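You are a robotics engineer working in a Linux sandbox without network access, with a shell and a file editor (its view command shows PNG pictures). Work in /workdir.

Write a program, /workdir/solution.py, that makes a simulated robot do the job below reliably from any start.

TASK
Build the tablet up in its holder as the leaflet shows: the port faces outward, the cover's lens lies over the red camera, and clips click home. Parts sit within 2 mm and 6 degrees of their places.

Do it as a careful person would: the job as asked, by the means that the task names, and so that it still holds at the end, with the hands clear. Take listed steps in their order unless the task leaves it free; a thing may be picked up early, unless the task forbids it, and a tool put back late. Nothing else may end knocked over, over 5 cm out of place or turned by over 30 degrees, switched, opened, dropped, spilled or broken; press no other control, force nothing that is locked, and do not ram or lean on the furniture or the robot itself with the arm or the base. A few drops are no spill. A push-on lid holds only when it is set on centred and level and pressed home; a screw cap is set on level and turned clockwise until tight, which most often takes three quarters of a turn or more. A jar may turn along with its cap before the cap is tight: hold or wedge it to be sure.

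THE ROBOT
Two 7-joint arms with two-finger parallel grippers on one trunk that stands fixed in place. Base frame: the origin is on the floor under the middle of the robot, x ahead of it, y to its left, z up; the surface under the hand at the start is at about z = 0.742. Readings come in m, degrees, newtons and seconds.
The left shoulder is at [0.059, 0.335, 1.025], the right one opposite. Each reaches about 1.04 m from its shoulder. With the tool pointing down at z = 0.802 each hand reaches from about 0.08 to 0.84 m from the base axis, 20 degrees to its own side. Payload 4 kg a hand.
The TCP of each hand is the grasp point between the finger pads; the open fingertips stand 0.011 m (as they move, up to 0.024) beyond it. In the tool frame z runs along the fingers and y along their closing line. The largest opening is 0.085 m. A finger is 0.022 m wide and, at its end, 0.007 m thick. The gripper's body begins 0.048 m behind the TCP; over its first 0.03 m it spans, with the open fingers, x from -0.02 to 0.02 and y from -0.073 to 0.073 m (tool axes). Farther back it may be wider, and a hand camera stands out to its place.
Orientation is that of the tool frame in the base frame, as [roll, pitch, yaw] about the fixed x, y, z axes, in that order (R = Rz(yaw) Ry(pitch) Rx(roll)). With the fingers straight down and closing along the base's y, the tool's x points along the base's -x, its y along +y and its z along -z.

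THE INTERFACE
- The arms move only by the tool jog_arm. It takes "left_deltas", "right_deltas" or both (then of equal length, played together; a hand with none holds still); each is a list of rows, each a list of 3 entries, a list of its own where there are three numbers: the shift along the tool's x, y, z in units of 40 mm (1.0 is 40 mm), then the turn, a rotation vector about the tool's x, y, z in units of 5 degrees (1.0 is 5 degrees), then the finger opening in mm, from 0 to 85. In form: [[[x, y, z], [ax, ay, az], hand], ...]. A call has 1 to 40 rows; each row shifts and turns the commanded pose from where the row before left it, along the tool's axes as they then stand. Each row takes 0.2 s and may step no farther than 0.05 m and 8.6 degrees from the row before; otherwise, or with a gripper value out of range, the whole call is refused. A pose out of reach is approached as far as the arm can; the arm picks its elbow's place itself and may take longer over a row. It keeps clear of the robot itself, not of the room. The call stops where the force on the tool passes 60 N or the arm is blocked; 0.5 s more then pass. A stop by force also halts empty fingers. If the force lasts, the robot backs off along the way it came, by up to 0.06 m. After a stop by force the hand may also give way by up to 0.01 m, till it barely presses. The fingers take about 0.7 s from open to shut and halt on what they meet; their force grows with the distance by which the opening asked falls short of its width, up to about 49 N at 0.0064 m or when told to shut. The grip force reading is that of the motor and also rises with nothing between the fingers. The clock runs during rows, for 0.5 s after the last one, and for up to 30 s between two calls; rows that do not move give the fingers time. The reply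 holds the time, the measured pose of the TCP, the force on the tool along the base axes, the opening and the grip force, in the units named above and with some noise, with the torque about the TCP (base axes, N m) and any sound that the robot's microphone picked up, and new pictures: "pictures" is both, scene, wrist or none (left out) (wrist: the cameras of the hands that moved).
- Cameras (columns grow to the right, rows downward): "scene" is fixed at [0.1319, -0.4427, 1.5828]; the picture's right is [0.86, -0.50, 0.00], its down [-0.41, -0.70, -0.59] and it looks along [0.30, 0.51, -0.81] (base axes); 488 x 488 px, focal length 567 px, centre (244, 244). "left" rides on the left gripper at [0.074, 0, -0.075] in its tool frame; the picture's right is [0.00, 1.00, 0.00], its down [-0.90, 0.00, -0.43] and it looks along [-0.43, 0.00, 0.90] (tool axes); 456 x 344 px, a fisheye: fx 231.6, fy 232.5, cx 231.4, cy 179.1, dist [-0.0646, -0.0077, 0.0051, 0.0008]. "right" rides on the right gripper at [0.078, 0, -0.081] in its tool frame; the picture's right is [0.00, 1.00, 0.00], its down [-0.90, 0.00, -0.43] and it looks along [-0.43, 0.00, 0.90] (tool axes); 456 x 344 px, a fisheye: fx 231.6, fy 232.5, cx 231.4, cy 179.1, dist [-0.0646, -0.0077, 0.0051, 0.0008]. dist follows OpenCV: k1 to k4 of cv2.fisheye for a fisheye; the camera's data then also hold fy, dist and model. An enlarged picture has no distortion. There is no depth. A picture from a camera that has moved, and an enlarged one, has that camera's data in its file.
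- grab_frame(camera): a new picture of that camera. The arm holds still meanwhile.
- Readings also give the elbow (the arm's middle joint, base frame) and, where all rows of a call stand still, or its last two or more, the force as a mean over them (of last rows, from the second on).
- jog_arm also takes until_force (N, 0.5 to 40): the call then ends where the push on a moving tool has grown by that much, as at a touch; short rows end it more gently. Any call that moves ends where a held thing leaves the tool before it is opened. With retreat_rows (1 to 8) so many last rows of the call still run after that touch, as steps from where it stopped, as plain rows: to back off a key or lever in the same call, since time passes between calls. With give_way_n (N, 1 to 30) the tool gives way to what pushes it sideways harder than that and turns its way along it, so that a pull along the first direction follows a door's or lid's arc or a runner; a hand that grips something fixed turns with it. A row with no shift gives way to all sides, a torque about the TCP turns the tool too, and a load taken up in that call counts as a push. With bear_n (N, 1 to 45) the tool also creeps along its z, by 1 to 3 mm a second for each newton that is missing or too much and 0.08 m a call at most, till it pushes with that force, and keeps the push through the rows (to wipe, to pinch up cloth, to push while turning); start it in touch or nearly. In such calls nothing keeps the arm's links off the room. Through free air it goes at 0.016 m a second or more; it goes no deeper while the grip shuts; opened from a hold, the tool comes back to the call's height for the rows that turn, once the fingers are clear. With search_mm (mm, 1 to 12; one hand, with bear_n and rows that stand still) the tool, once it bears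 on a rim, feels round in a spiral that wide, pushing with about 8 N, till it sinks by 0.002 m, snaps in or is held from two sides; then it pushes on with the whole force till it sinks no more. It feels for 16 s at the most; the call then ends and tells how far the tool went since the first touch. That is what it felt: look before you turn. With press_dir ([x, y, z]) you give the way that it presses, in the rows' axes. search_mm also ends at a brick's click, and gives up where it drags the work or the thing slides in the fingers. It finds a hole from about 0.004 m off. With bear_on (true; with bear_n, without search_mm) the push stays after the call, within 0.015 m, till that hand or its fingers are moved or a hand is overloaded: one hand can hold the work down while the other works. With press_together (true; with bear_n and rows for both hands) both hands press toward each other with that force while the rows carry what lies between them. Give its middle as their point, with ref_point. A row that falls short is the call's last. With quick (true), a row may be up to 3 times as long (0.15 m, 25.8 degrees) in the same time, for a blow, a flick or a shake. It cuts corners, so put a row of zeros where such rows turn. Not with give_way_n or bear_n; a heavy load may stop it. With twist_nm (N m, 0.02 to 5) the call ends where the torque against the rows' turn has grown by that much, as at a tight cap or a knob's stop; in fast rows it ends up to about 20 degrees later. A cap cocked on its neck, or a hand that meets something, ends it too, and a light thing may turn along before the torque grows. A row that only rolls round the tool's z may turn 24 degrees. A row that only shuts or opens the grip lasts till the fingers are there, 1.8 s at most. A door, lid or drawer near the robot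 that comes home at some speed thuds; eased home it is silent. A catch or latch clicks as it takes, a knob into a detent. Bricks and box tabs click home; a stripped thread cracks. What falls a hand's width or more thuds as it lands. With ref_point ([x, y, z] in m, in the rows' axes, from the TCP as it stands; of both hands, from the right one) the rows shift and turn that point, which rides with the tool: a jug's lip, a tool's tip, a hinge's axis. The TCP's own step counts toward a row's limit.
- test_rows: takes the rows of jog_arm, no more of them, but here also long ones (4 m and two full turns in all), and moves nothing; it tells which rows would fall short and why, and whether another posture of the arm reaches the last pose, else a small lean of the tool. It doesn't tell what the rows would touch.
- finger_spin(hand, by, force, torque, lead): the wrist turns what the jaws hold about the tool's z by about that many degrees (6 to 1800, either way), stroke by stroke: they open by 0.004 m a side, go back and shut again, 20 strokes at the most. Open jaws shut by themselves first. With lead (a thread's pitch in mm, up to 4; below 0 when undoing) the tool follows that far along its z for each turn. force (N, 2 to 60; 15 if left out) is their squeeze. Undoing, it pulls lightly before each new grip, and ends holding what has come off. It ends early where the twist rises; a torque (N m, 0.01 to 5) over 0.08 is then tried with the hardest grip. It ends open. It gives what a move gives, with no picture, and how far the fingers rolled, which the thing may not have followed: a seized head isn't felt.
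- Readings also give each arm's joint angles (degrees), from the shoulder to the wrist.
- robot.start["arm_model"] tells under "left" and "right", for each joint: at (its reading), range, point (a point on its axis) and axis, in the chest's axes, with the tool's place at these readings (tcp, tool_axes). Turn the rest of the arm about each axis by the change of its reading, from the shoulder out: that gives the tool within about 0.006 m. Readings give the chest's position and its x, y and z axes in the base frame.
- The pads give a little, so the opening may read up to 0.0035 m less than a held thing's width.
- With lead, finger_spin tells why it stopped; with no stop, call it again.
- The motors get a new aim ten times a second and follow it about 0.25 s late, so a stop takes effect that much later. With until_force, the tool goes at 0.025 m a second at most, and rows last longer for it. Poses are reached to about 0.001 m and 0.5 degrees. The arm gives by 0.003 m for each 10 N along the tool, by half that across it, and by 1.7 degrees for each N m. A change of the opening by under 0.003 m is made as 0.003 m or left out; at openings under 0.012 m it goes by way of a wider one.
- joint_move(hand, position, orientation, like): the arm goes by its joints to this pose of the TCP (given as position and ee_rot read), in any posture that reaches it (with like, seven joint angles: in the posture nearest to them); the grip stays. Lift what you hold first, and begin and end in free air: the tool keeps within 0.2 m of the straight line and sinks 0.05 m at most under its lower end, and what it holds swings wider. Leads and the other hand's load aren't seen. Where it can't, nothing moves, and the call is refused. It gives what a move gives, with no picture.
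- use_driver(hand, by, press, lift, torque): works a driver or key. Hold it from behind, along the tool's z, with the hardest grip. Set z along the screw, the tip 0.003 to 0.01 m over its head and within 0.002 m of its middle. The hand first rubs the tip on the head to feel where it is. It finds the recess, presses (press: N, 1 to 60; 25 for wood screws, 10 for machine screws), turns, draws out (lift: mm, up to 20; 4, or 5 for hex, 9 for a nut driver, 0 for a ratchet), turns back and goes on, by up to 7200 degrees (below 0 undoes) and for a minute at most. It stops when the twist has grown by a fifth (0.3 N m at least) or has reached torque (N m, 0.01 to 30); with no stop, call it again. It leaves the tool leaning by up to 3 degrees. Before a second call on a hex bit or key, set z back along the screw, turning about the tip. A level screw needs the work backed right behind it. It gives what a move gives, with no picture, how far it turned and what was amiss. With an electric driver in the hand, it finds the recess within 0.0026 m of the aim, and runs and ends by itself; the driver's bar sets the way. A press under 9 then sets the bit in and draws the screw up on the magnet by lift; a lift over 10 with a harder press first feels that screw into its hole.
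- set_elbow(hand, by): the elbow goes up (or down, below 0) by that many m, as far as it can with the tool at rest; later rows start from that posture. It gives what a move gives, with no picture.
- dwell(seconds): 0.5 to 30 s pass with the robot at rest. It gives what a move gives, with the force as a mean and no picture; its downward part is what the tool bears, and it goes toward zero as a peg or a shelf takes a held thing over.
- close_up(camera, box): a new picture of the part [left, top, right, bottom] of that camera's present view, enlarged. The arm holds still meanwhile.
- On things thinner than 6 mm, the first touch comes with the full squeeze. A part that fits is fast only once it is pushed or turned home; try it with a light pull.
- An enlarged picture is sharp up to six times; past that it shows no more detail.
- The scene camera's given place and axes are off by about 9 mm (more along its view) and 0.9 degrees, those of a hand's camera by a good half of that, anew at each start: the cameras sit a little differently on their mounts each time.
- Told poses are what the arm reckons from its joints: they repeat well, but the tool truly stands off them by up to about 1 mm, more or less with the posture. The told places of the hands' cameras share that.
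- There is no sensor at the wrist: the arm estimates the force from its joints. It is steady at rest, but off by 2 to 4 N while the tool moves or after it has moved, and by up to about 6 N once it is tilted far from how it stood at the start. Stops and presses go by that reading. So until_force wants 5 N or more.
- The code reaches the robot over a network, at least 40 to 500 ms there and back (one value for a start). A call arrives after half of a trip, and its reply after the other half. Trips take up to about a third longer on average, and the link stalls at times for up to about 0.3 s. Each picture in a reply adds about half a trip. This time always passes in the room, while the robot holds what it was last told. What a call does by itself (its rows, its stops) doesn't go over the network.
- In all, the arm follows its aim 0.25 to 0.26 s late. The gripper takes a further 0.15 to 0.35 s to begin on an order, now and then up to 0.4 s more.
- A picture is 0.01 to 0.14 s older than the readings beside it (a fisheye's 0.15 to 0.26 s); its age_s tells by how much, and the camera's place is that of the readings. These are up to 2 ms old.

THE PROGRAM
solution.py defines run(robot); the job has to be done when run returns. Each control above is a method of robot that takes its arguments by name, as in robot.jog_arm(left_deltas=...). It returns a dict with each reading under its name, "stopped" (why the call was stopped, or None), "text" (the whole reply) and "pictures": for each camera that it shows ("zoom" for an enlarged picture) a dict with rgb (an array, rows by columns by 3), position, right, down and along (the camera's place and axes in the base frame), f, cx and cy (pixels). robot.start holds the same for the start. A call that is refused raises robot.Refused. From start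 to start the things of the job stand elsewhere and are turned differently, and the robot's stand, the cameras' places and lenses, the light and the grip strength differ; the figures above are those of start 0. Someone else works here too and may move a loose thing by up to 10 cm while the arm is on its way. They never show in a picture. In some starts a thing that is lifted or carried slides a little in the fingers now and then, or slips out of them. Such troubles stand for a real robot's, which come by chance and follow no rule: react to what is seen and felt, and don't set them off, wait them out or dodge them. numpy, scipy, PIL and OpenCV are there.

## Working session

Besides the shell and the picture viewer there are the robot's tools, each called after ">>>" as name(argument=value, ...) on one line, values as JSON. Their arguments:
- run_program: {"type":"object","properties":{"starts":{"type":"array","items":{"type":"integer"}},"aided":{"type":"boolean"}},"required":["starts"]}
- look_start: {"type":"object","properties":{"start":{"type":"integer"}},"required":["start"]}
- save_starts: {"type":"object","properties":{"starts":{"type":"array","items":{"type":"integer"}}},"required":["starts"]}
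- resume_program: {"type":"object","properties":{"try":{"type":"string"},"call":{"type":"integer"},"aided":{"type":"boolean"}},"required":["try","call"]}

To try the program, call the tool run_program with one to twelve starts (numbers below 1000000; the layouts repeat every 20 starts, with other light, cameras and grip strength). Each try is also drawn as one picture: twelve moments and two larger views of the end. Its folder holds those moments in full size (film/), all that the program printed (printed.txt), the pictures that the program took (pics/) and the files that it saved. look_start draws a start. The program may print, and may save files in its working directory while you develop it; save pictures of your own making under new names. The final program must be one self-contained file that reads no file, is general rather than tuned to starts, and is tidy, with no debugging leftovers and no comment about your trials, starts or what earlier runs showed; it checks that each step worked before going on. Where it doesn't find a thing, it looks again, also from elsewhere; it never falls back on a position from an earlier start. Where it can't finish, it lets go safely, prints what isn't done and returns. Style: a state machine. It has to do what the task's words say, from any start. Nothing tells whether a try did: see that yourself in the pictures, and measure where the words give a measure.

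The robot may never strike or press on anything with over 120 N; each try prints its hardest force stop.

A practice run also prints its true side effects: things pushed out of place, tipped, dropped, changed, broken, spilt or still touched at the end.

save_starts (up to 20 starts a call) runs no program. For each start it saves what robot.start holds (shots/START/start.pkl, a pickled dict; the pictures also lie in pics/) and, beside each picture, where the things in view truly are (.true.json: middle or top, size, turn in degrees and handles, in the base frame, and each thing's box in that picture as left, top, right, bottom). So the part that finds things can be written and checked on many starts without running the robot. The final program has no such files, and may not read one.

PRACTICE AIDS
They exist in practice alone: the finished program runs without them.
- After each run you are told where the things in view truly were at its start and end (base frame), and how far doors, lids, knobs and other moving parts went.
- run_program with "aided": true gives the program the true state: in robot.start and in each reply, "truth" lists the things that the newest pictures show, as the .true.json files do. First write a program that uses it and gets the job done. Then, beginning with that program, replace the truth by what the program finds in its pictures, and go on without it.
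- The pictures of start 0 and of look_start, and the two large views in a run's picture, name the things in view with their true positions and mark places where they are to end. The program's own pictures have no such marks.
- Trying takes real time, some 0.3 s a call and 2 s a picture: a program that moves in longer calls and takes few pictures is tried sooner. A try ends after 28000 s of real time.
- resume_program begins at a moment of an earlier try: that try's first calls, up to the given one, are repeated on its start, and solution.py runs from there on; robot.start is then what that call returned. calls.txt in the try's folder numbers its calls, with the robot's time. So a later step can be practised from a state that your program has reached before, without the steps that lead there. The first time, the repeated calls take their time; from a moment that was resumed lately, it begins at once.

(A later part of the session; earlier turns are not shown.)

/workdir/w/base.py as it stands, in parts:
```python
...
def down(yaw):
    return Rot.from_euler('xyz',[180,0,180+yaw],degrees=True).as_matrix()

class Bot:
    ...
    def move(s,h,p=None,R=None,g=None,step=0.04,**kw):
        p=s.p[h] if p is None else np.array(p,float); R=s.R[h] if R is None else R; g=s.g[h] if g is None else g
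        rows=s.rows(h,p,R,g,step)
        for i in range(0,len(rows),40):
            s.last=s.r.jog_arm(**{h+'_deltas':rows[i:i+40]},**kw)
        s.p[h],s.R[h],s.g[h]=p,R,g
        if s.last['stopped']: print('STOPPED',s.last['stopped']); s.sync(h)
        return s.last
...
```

View /workdir/w/a.png

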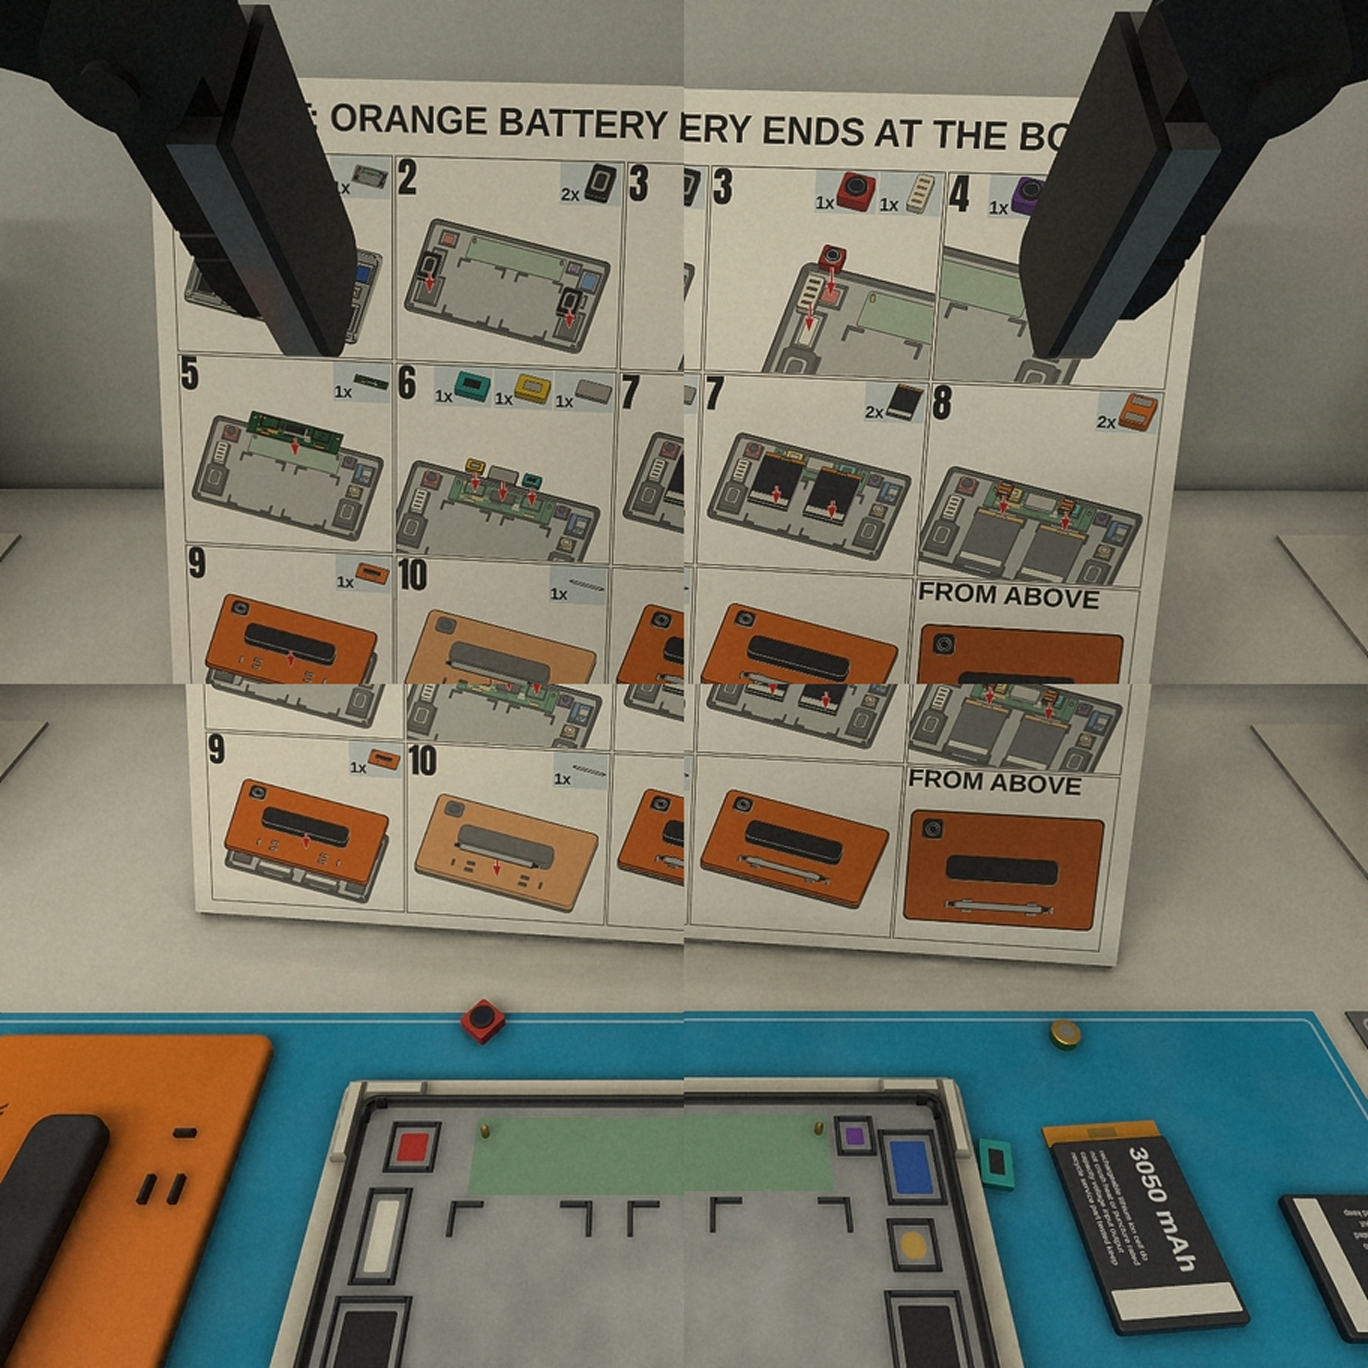

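View /workdir/w/b.png

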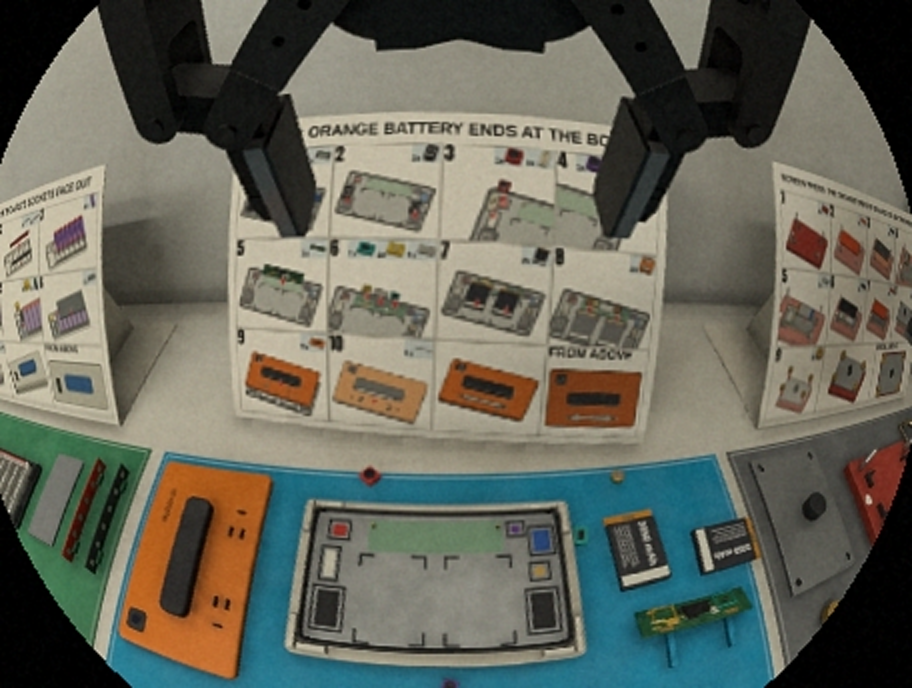

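```bash
cd /workdir; cat >> w/base.py <<'EOF'

def project(cam,P):
    P=np.atleast_2d(P)-cam['position']
    x,y,z=P@cam['right'],P@cam['down'],P@cam['along']
    if cam.get('model')=='fisheye':
        r=np.hypot(x,y); th=np.arctan2(r,z); k=cam['dist']
        d=th*(1+k[0]*th**2+k[1]*th**4+k[2]*th**6+k[3]*th**8)/np.maximum(r,1e-9)
        return np.c_[cam['f']*d*x+cam['cx'],cam['fy']*d*y+cam['cy']]
    return np.c_[cam['f']*x/z+cam['cx'],cam.get('fy',cam['f'])*y/z+cam['cy']]

class Cam:
    def __init__(s,b,h):
        st=b.r.start; c=st['pictures'][h]; s.c={k:v for k,v in c.items() if k!='rgb'}
        R=Rot.from_euler('xyz',st[h+'_ee_rot'],degrees=True).as_matrix(); p=np.array(st[h+'_position'])
        s.t=R.T@(c['position']-p); s.A=R.T@np.c_[c['right'],c['down'],c['along']]; s.b=b; s.h=h
    def now(s):
        p,R=s.b.p[s.h],s.b.R[s.h]; A=R@s.A
        return dict(s.c,position=p+R@s.t,right=A[:,0],down=A[:,1],along=A[:,2])
    def zoom(s,P,half):
        u,v=project(s.now(),P)[0]
        u=np.clip(u,half,456-half); v=np.clip(v,half,344-half)
        return s.b.r.close_up(camera=s.h,box=[int(u-half),int(v-half),int(u+half),int(v+half)])
EOF
cat w/base.py > solution.py; cat >> solution.py <<'EOF'

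def run(robot):
    b=Bot(robot); c=Cam(b,'left')
    R=Rot.from_euler('y',-15,degrees=True).as_matrix()@down(0)
    r=b.move('left',[0.55,0.02,1.12],R,g=85)
    r=b.move('left',[0.62,0.02,1.12],R,g=85,pictures='both')
    R=Rot.from_euler('y',-35,degrees=True).as_matrix()@down(0)
    r=b.move('left',[0.62,0.02,1.12],R,g=85,pictures='both')
    for v in (60,120,180):
        for u in (150,205,260,315):
            robot.close_up(camera='left',box=[u-38,v-38,u+38,v+38])
    # top views
    r=b.move('left',[0.58,0.02,0.90],down(0),pictures='wrist')
    for P in ([0.52,0.02,0.75],):
        c.zoom(P,130)
    for P in ([0.55,0.09,0.75],[0.55,0.02,0.75],[0.55,-0.04,0.75],[0.49,0.09,0.75],[0.49,0.02,0.75],[0.49,-0.04,0.75]):
        c.zoom(P,45)
EOF
```

```text
(no output)
```

>>> run_program(starts=[0], aided=true)

```text
start 0: the program ran to its end; ended at 10 s after 23 calls; force stops 0; side effects: none; picture: runs/003_start0/film.png
truly, at the start (base frame, m): tablet speaker middle [0.37, -0.129, 0.745], turned 97.0 degrees; tablet speaker middle [0.324, -0.046, 0.745], turned 72.0 degrees; antenna block middle [0.332, 0.052, 0.745], turned 13.0 degrees; vibration motor middle [0.615, -0.127, 0.745], turned 15.0 degrees; charging port board middle [0.374, -0.031, 0.745], turned 85.0 degrees; large camera middle [0.623, 0.1, 0.746], turned 139.0 degrees; small camera middle [0.43, 0.029, 0.745], turned 71.0 degrees; tablet main board middle [0.463, -0.172, 0.751], turned -92.0 degrees; tablet battery middle [0.538, -0.131, 0.745], turned -86.0 degrees; tablet battery middle [0.521, -0.226, 0.745], turned 179.0 degrees; battery bridge middle [0.265, 0.016, 0.742], turned 77.0 degrees; battery bridge middle [0.315, -0.21, 0.744], turned -173.0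 degrees; shield can middle [0.318, -0.136, 0.744], turned 77.0 degrees; card reader middle [0.399, 0.031, 0.744], turned -109.0 degrees; modem module middle [0.558, -0.081, 0.744], turned 171.0 degrees; tablet back cover middle [0.512, 0.253, 0.753], turned 0.0 degrees
truly, at the end (base frame, m): tablet speaker middle [0.37, -0.129, 0.745], turned 97.0 degrees; tablet speaker middle [0.324, -0.046, 0.745], turned 72.0 degrees; antenna block middle [0.332, 0.052, 0.745], turned 13.0 degrees; vibration motor middle [0.615, -0.127, 0.745], turned 15.0 degrees; charging port board middle [0.374, -0.031, 0.745], turned 85.0 degrees; large camera middle [0.623, 0.1, 0.746], turned 139.0 degrees; small camera middle [0.43, 0.029, 0.745], turned 71.0 degrees; tablet main board middle [0.463, -0.172, 0.751], turned -92.0 degrees; tablet battery middle [0.538, -0.131, 0.745], turned -86.0 degrees; tablet battery middle [0.521, -0.226, 0.745], turned 179.0 degrees; battery bridge middle [0.265, 0.016, 0.742], turned 77.0 degrees; battery bridge middle [0.315, -0.21, 0.744], turned -173.0 degrees; shield can middle [0.318, -0.136, 0.744], turned 77.0 degrees; card reader middle [0.399, 0.031, 0.744], turned -109.0 degrees; modem module middle [0.558, -0.081, 0.744], turned 171.0 degrees; tablet back cover middle [0.512, 0.253, 0.753], turned 0.0 degrees
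```

```bash
cd /workdir; ls runs/003_start0/pics/*.png; cat > w/mont.py <<'EOF'
import sys,cv2,numpy as np,glob
def mont(files,cols,out,scale=1,rot=True,label=True):
    ims=[]
    for f in files:
        im=cv2.imread(f) if isinstance(f,str) else f
        if rot: im=im[::-1,::-1].copy()
        im=cv2.resize(im,None,fx=scale,fy=scale,interpolation=cv2.INTER_CUBIC if scale>1 else cv2.INTER_AREA)
        if label and isinstance(f,str): cv2.putText(im,f.split('/')[-1][:-4],(4,14),0,0.5,(0,255,255),1)
        ims.append(im)
    H=max(i.shape[0] for i in ims);W=max(i.shape[1] for i in ims)
    rows=(len(ims)+cols-1)//cols
    M=np.zeros((rows*H,cols*W,3),np.uint8)
    for k,i in enumerate(ims): M[k//cols*H:k//cols*H+i.shape[0],k%cols*W:k%cols*W+i.shape[1]]=i
    cv2.imwrite(out,M)
if __name__=='__main__':
    mont(sys.argv[5:],int(sys.argv[2]),sys.argv[1],float(sys.argv[3]),int(sys.argv[4]))
EOF
d=runs/003_start0/pics; python3 w/mont.py w/a.png 4 1 1 $(ls $d/*zoom.png | head -12 | tac);  python3 w/mont.py w/b.png 3 1 1 $(ls $d/*zoom.png | tail -6)
```

```text
runs/003_start0/pics/000_left.png
runs/003_start0/pics/000_right.png
runs/003_start0/pics/000_scene.png
runs/003_start0/pics/002_left.png
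runs/003_start0/pics/002_scene.png
runs/003_start0/pics/003_left.png
runs/003_start0/pics/003_scene.png
runs/003_start0/pics/004_zoom.png
runs/003_start0/pics/005_zoom.png
runs/003_start0/pics/006_zoom.png
runs/003_start0/pics/007_zoom.png
runs/003_start0/pics/008_zoom.png
runs/003_start0/pics/009_zoom.png
runs/003_start0/pics/010_zoom.png
runs/003_start0/pics/011_zoom.png
runs/003_start0/pics/012_zoom.png
runs/003_start0/pics/013_zoom.png
runs/003_start0/pics/014_zoom.png
runs/003_start0/pics/015_zoom.png
runs/003_start0/pics/016_left.png
runs/003_start0/pics/017_zoom.png
runs/003_start0/pics/018_zoom.png
runs/003_start0/pics/019_zoom.png
runs/003_start0/pics/020_zoom.png
runs/003_start0/pics/022_zoom.png
runs/003_start0/pics/023_zoom.png
runs/003_start0/pics/024_zoom.png
```

View /workdir/w/a.png

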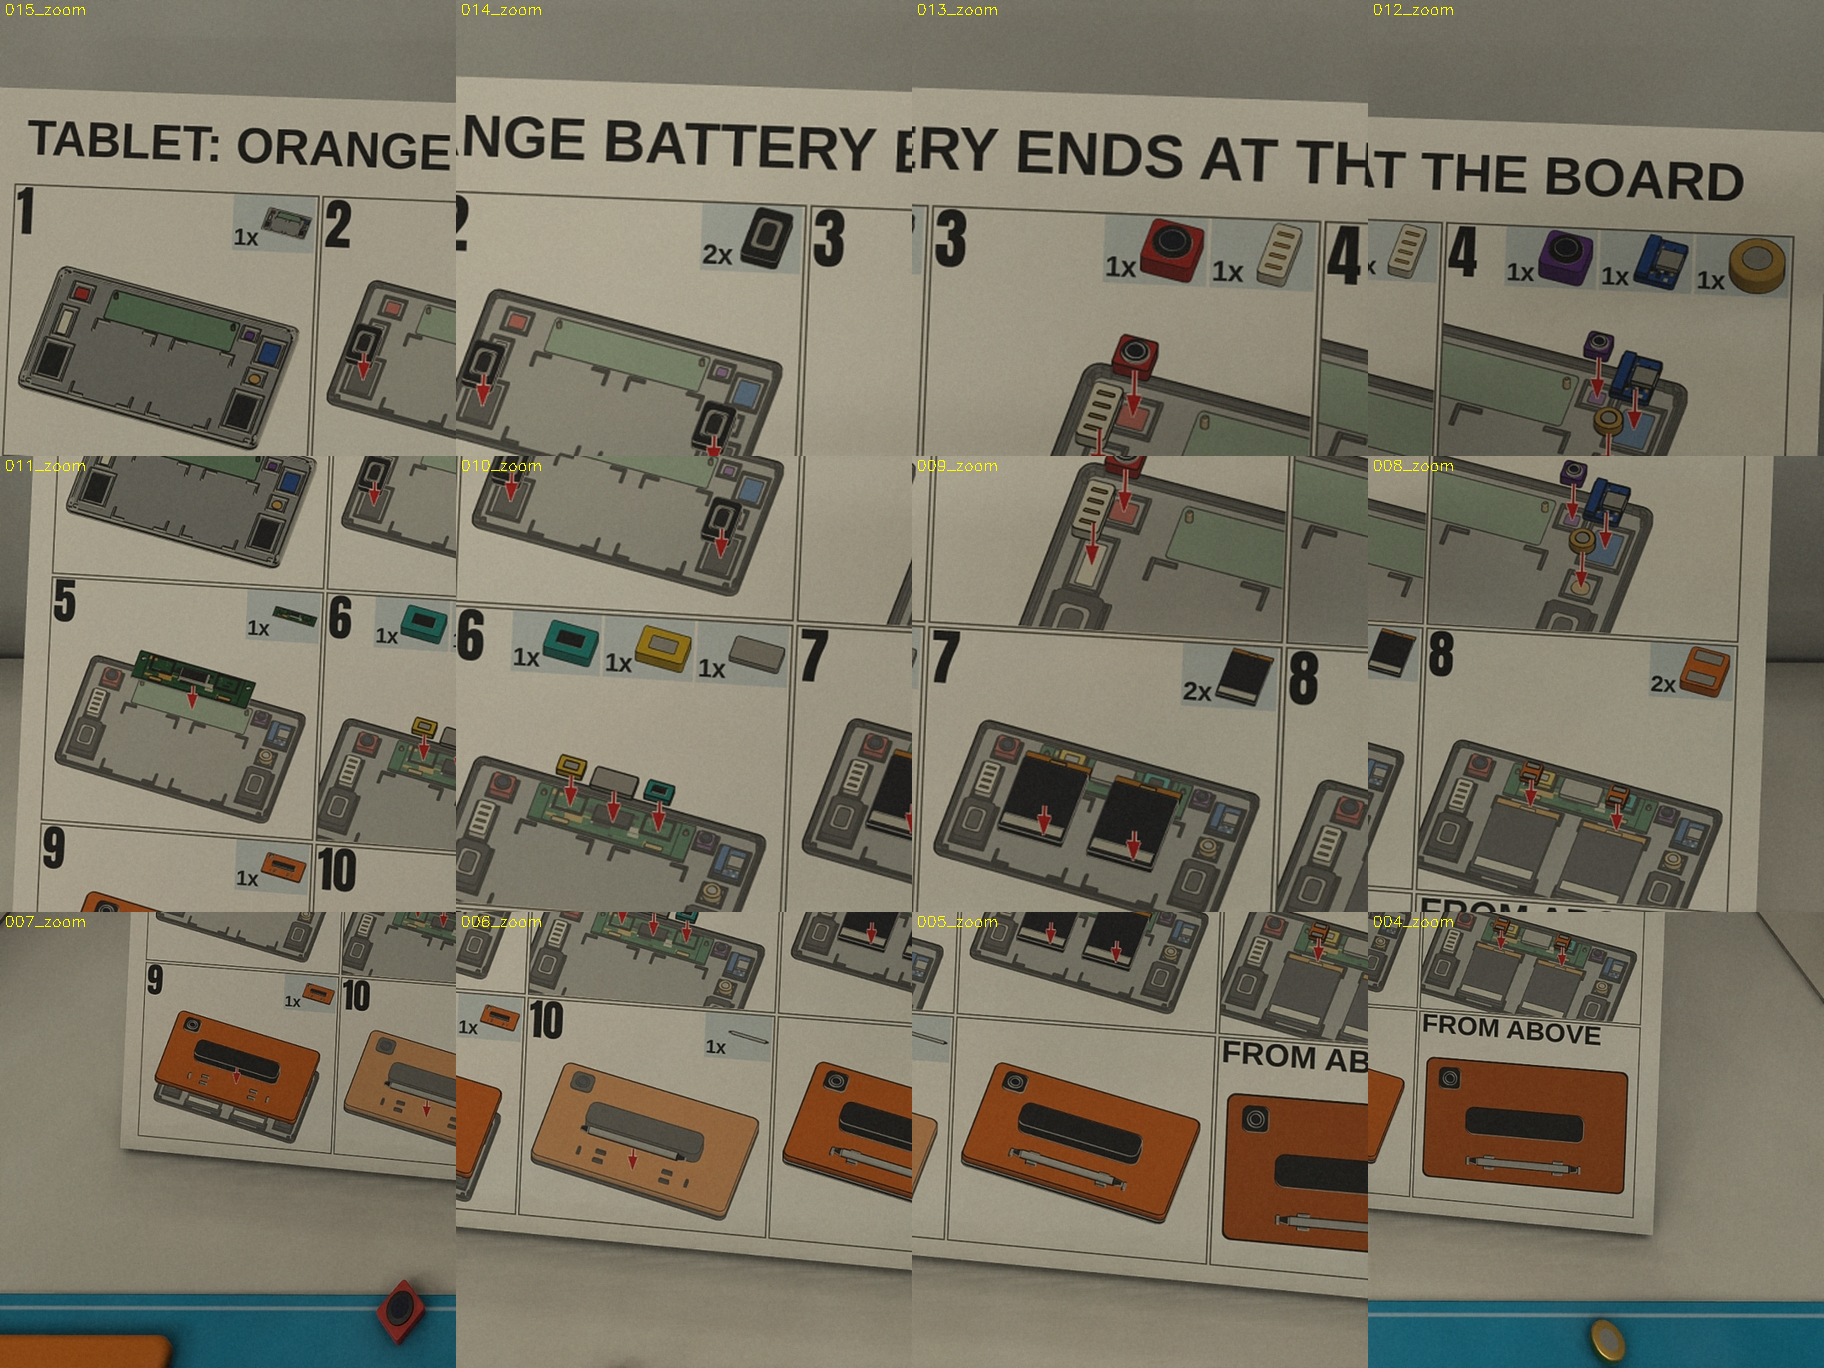

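View /workdir/w/b.png

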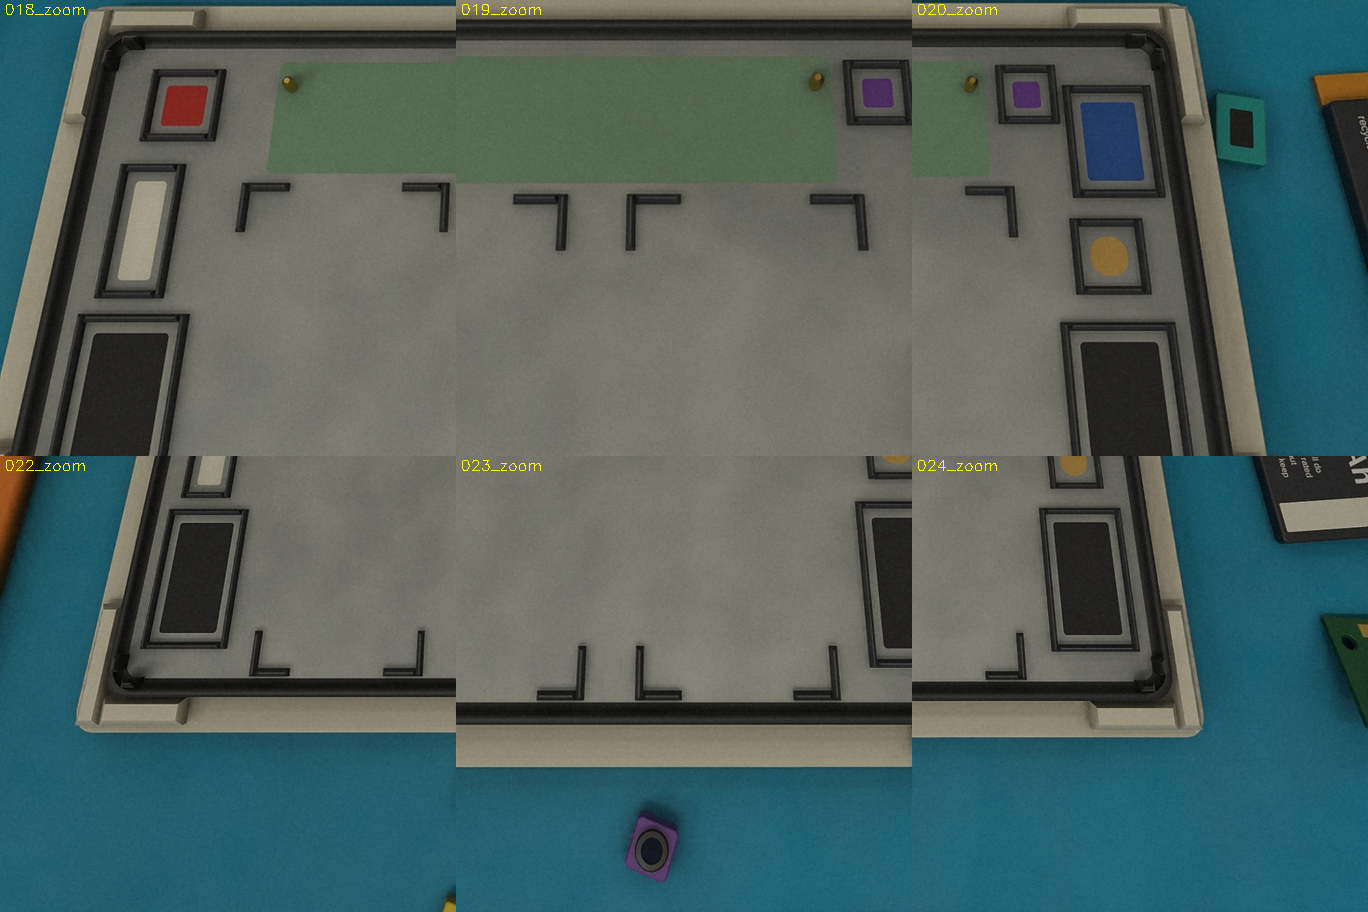

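```bash
cd /workdir; cat w/base.py > solution.py; cat >> solution.py <<'EOF'

def run(robot):
    b=Bot(robot); C={h:Cam(b,h) for h in ('left','right')}
    T=robot.start['truth']
    b.move('right',[0.45,-0.45,1.05])
    h='left';c=C[h]
    seen=set()
    for t in T+[dict(name='pen',centre=[0.37,0.14,0.745],size=[0.11,0.01,0.01])]:
        if t['name'] in seen: continue
        seen.add(t['name'])
        P=np.array(t['centre']); s=max(t['size'])
        z=0.81 if s<0.1 else 0.85
        b.move(h,[P[0]+0.06,P[1],0.87],down(0))
        b.move(h,[P[0]+0.06,P[1],z],down(0))
        dist=z+0.075-0.745
        half=max(28,int(231*s*0.75/dist))
        r=c.zoom(P,min(half,150))
        print(t['name'],r['text'])
        if s>0.1 and t['name']!='pen':
            a=np.radians(t['yaw']); d=np.array([np.cos(a),np.sin(a),0])
            for k in (-1,0,1): c.zoom(P+d*k*s*0.33,40 if s<0.15 else 90)
        b.move(h,[P[0]+0.06,P[1],0.87],down(0))
EOF
```

```text
(no output)
```

>>> run_program(starts=[18], aided=true)

```text
start 18: the program ran to its end; ended at 71 s after 63 calls; force stops 0; side effects: none; picture: runs/004_start18/film.png
truly, at the start (base frame, m): tablet speaker middle [0.407, 0.234, 0.745], turned 135.0 degrees; tablet speaker middle [0.457, -0.011, 0.745], turned 102.0 degrees; antenna block middle [0.376, 0.109, 0.745], turned -74.0 degrees; vibration motor middle [0.392, 0.15, 0.745], turned -133.0 degrees; charging port board middle [0.432, 0.305, 0.745], turned -169.0 degrees; large camera middle [0.618, -0.116, 0.746], turned 44.0 degrees; small camera middle [0.463, 0.147, 0.745], turned -171.0 degrees; tablet main board middle [0.49, -0.175, 0.751], turned -90.0 degrees; tablet battery middle [0.448, 0.074, 0.745], turned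 81.0 degrees; tablet battery middle [0.645, -0.193, 0.745], turned -90.0 degrees; battery bridge middle [0.442, -0.059, 0.744], turned 92.0 degrees; battery bridge middle [0.478, -0.093, 0.744], turned -42.0 degrees; shield can middle [0.389, -0.136, 0.744], turned -160.0 degrees; card reader middle [0.383, -0.052, 0.744], turned -103.0 degrees; modem module middle [0.312, 0.022, 0.742], turned -50.0 degrees; tablet back cover middle [0.562, 0.253, 0.753], turned 0.0 degrees
truly, at the end (base frame, m): tablet speaker middle [0.407, 0.234, 0.745], turned 135.0 degrees; tablet speaker middle [0.457, -0.011, 0.745], turned 102.0 degrees; antenna block middle [0.376, 0.109, 0.745], turned -74.0 degrees; vibration motor middle [0.392, 0.15, 0.745], turned -133.0 degrees; charging port board middle [0.432, 0.305, 0.745], turned -169.0 degrees; large camera middle [0.618, -0.116, 0.746], turned 44.0 degrees; small camera middle [0.463, 0.147, 0.745], turned -171.0 degrees; tablet main board middle [0.49, -0.175, 0.751], turned -90.0 degrees; tablet battery middle [0.448, 0.074, 0.745], turned 81.0 degrees; tablet battery middle [0.645, -0.193, 0.745], turned -90.0 degrees; battery bridge middle [0.442, -0.059, 0.744], turned 92.0 degrees; battery bridge middle [0.478, -0.093, 0.744], turned -42.0 degrees; shield can middle [0.389, -0.136, 0.744], turned -160.0 degrees; card reader middle [0.383, -0.052, 0.744], turned -103.0 degrees; modem module middle [0.312, 0.022, 0.742], turned -50.0 degrees; tablet back cover middle [0.562, 0.253, 0.753], turned 0.0 degrees
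tablet speaker 4.34 times; it has an f, cx and cy of its own
antenna block 5.70 times; it has an f, cx and cy of its own
vibration motor 7.00 times; it has an f, cx and cy of its own
charging port board 6.73 times; it has an f, cx and cy of its own
large camera 7.00 times; it has an f, cx and cy of its own
small camera 7.00 times; it has an f, cx and cy of its own
tablet main board 1.38 times; it has an f, cx and cy of its own
tablet battery 1.75 times; it has an f, cx and cy of its own
battery bridge 7.00 times; it has an f, cx and cy of its own
shield can 5.21 times; it has an f, cx and cy of its own
card reader 7.00 times; it has an f, cx and cy of its own
modem module 7.00 times; it has an f, cx and cy of its own
tablet back cover 0.80 times; it has an f, cx and cy of its own
pen 1.38 times; it has an f, cx and cy of its own
```

```bash
cd /workdir; d=runs/004_start18/pics; python3 w/mont.py w/a.png 4 1 1 $(ls $d/*zoom.png | head -12 );  python3 w/mont.py w/b.png 4 1 1 $(ls $d/*zoom.png | tail -8)
```

```text
(no output)
```

View /workdir/w/a.png

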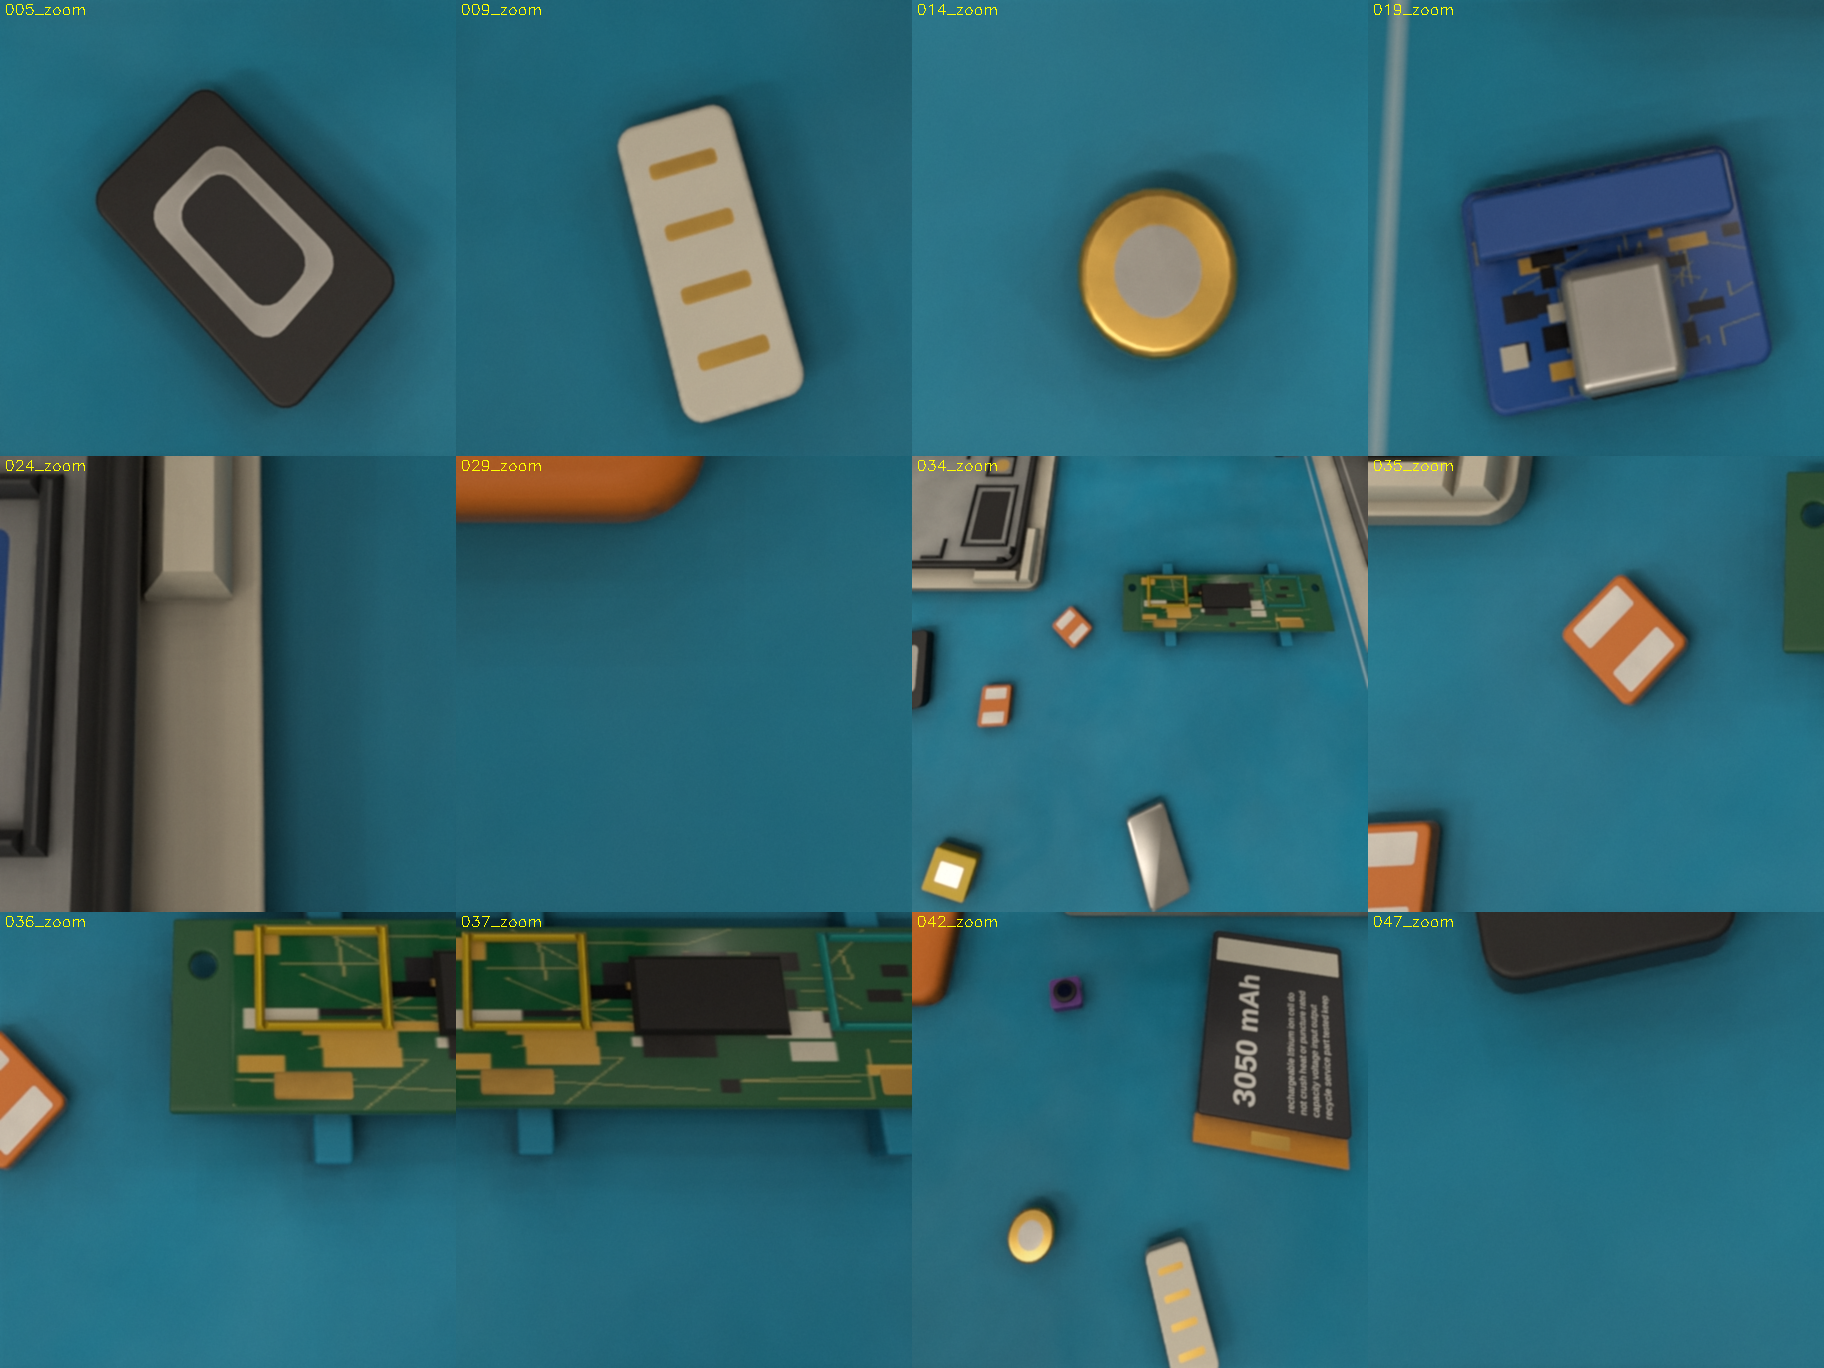

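View /workdir/w/b.png

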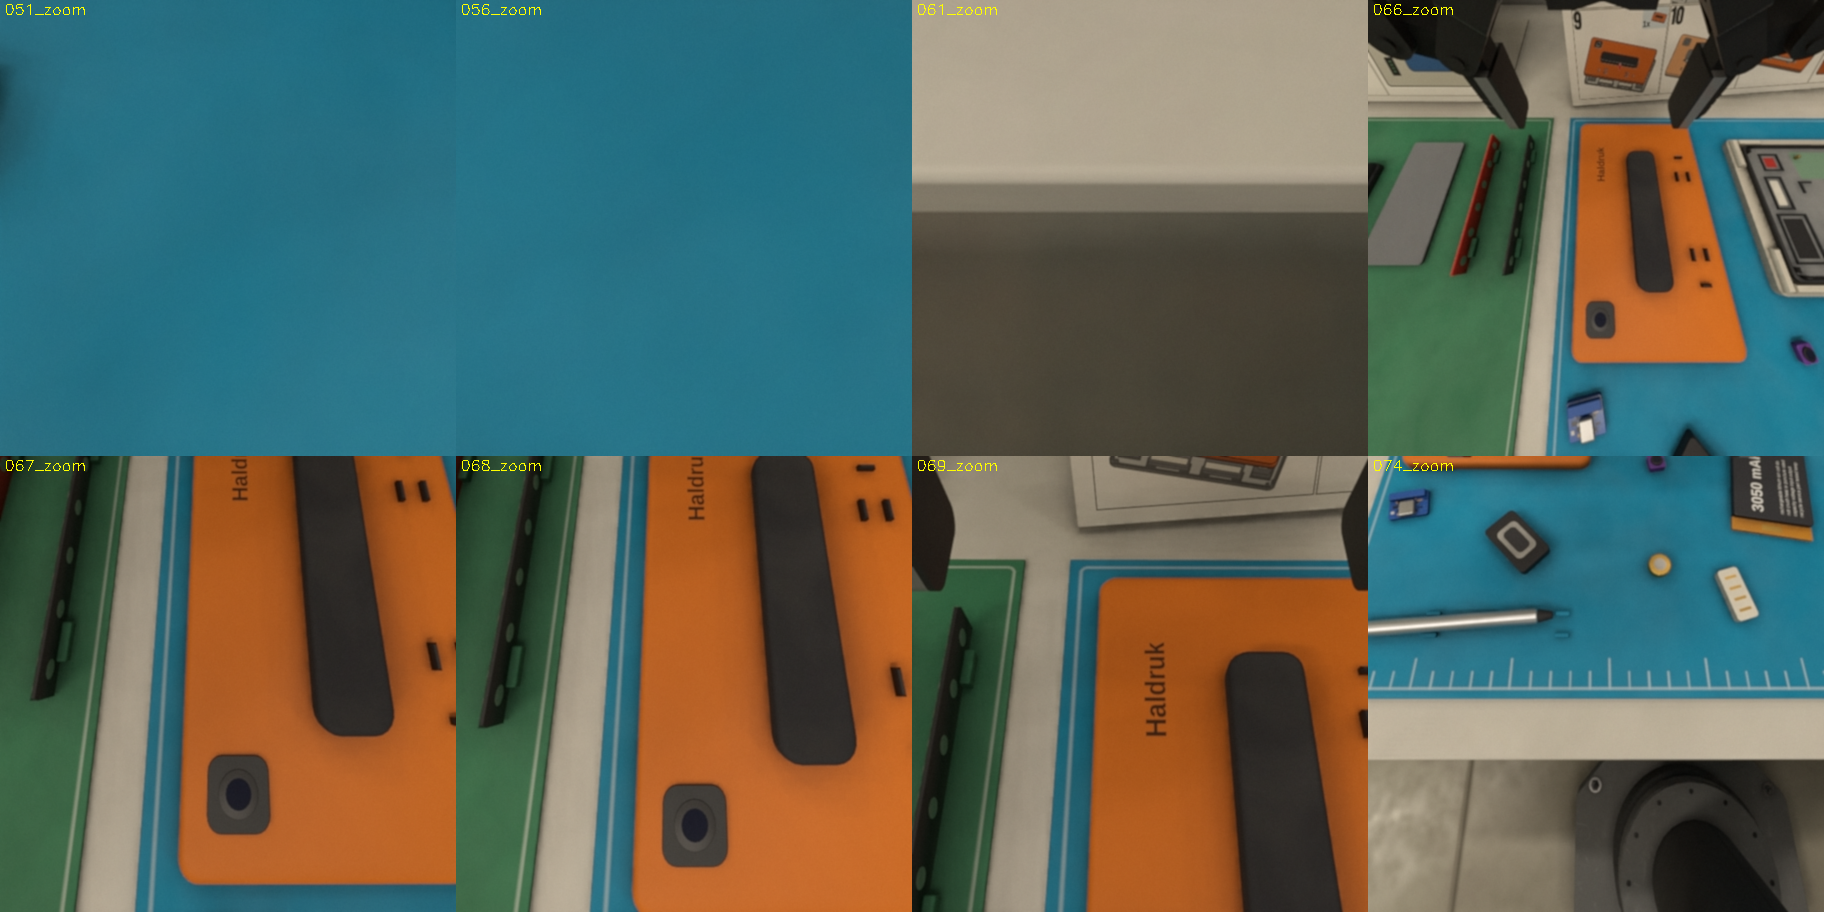

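```bash
cd /workdir; d=runs/004_start18/pics; for f in $d/*zoom.json; do echo -n "$f "; python3 -c "
import json,sys
j=json.load(open('$f'));print(j['position'],j['along'],j['f'])"; done; cat runs/004_start18/calls.txt | head -30 | tr '\n' ';'
```

```text
runs/004_start18/pics/005_zoom.json [0.39, 0.234, 0.8909] [0.43, 0.0001, -0.9028] 1004.7
runs/004_start18/pics/009_zoom.json [0.3593, 0.1097, 0.8909] [0.4302, 0.0011, -0.9028] 1320.1
runs/004_start18/pics/014_zoom.json [0.3753, 0.1499, 0.8909] [0.4298, 0.0012, -0.9029] 1620.1
runs/004_start18/pics/019_zoom.json [0.4153, 0.3048, 0.8908] [0.4302, 0.0001, -0.9028] 1559.3
runs/004_start18/pics/024_zoom.json [0.5806, -0.0708, 0.8903] [0.4349, -0.0026, -0.9004] 1620.1
runs/004_start18/pics/029_zoom.json [0.4254, 0.1915, 0.889] [0.4348, -0.0029, -0.9005] 1620.1
runs/004_start18/pics/034_zoom.json [0.4523, -0.1296, 0.9299] [0.4354, -0.0026, -0.9002] 320.7
runs/004_start18/pics/035_zoom.json [0.4523, -0.1297, 0.9299] [0.4354, -0.0027, -0.9002] 1016.9
runs/004_start18/pics/036_zoom.json [0.4523, -0.1297, 0.9299] [0.4354, -0.0027, -0.9002] 1089.5
runs/004_start18/pics/037_zoom.json [0.4523, -0.1297, 0.9299] [0.4354, -0.0027, -0.9002] 1012.9
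runs/004_start18/pics/042_zoom.json [0.4106, 0.1193, 0.889] [0.4352, -0.0025, -0.9003] 405.9
runs/004_start18/pics/047_zoom.json [0.4045, -0.0136, 0.8896] [0.4348, -0.0022, -0.9005] 1620.1
runs/004_start18/pics/051_zoom.json [0.3513, -0.0904, 0.8896] [0.4353, -0.0023, -0.9003] 1207.2
runs/004_start18/pics/056_zoom.json [0.3454, -0.0066, 0.8896] [0.4354, -0.003, -0.9002] 1620.1
runs/004_start18/pics/061_zoom.json [0.2749, 0.0666, 0.889] [0.435, -0.0024, -0.9005] 1620.1
runs/004_start18/pics/066_zoom.json [0.5245, 0.298, 0.9295] [0.4351, -0.0031, -0.9004] 184.3
runs/004_start18/pics/067_zoom.json [0.5245, 0.298, 0.9295] [0.4353, -0.0033, -0.9003] 390.4
runs/004_start18/pics/068_zoom.json [0.5246, 0.298, 0.9296] [0.4353, -0.0033, -0.9003] 405.9
runs/004_start18/pics/069_zoom.json [0.5246, 0.298, 0.9296] [0.4353, -0.0033, -0.9003] 512.3
runs/004_start18/pics/074_zoom.json [0.3332, 0.1864, 0.9285] [0.4353, -0.0034, -0.9003] 320.7
1 2.5 s jog_arm;2 4.3 s jog_arm;3 5.5 s jog_arm;4 5.7 s close_up;5 6.8 s jog_arm;6 8.3 s jog_arm;7 9.4 s jog_arm;8 9.5 s close_up;9 10.7 s jog_arm;10 11.8 s jog_arm;11 12.9 s jog_arm;12 13.0 s close_up;13 14.3 s jog_arm;14 16.1 s jog_arm;15 17.2 s jog_arm;16 17.3 s close_up;17 18.5 s jog_arm;18 22.1 s jog_arm;19 23.4 s jog_arm;20 23.6 s close_up;21 24.9 s jog_arm;22 28.0 s jog_arm;23 29.1 s jog_arm;24 29.3 s close_up;25 30.5 s jog_arm;26 33.7 s jog_arm;27 35.4 s jog_arm;28 35.5 s close_up;29 35.8 s close_up;30 36.0 s close_up;
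```

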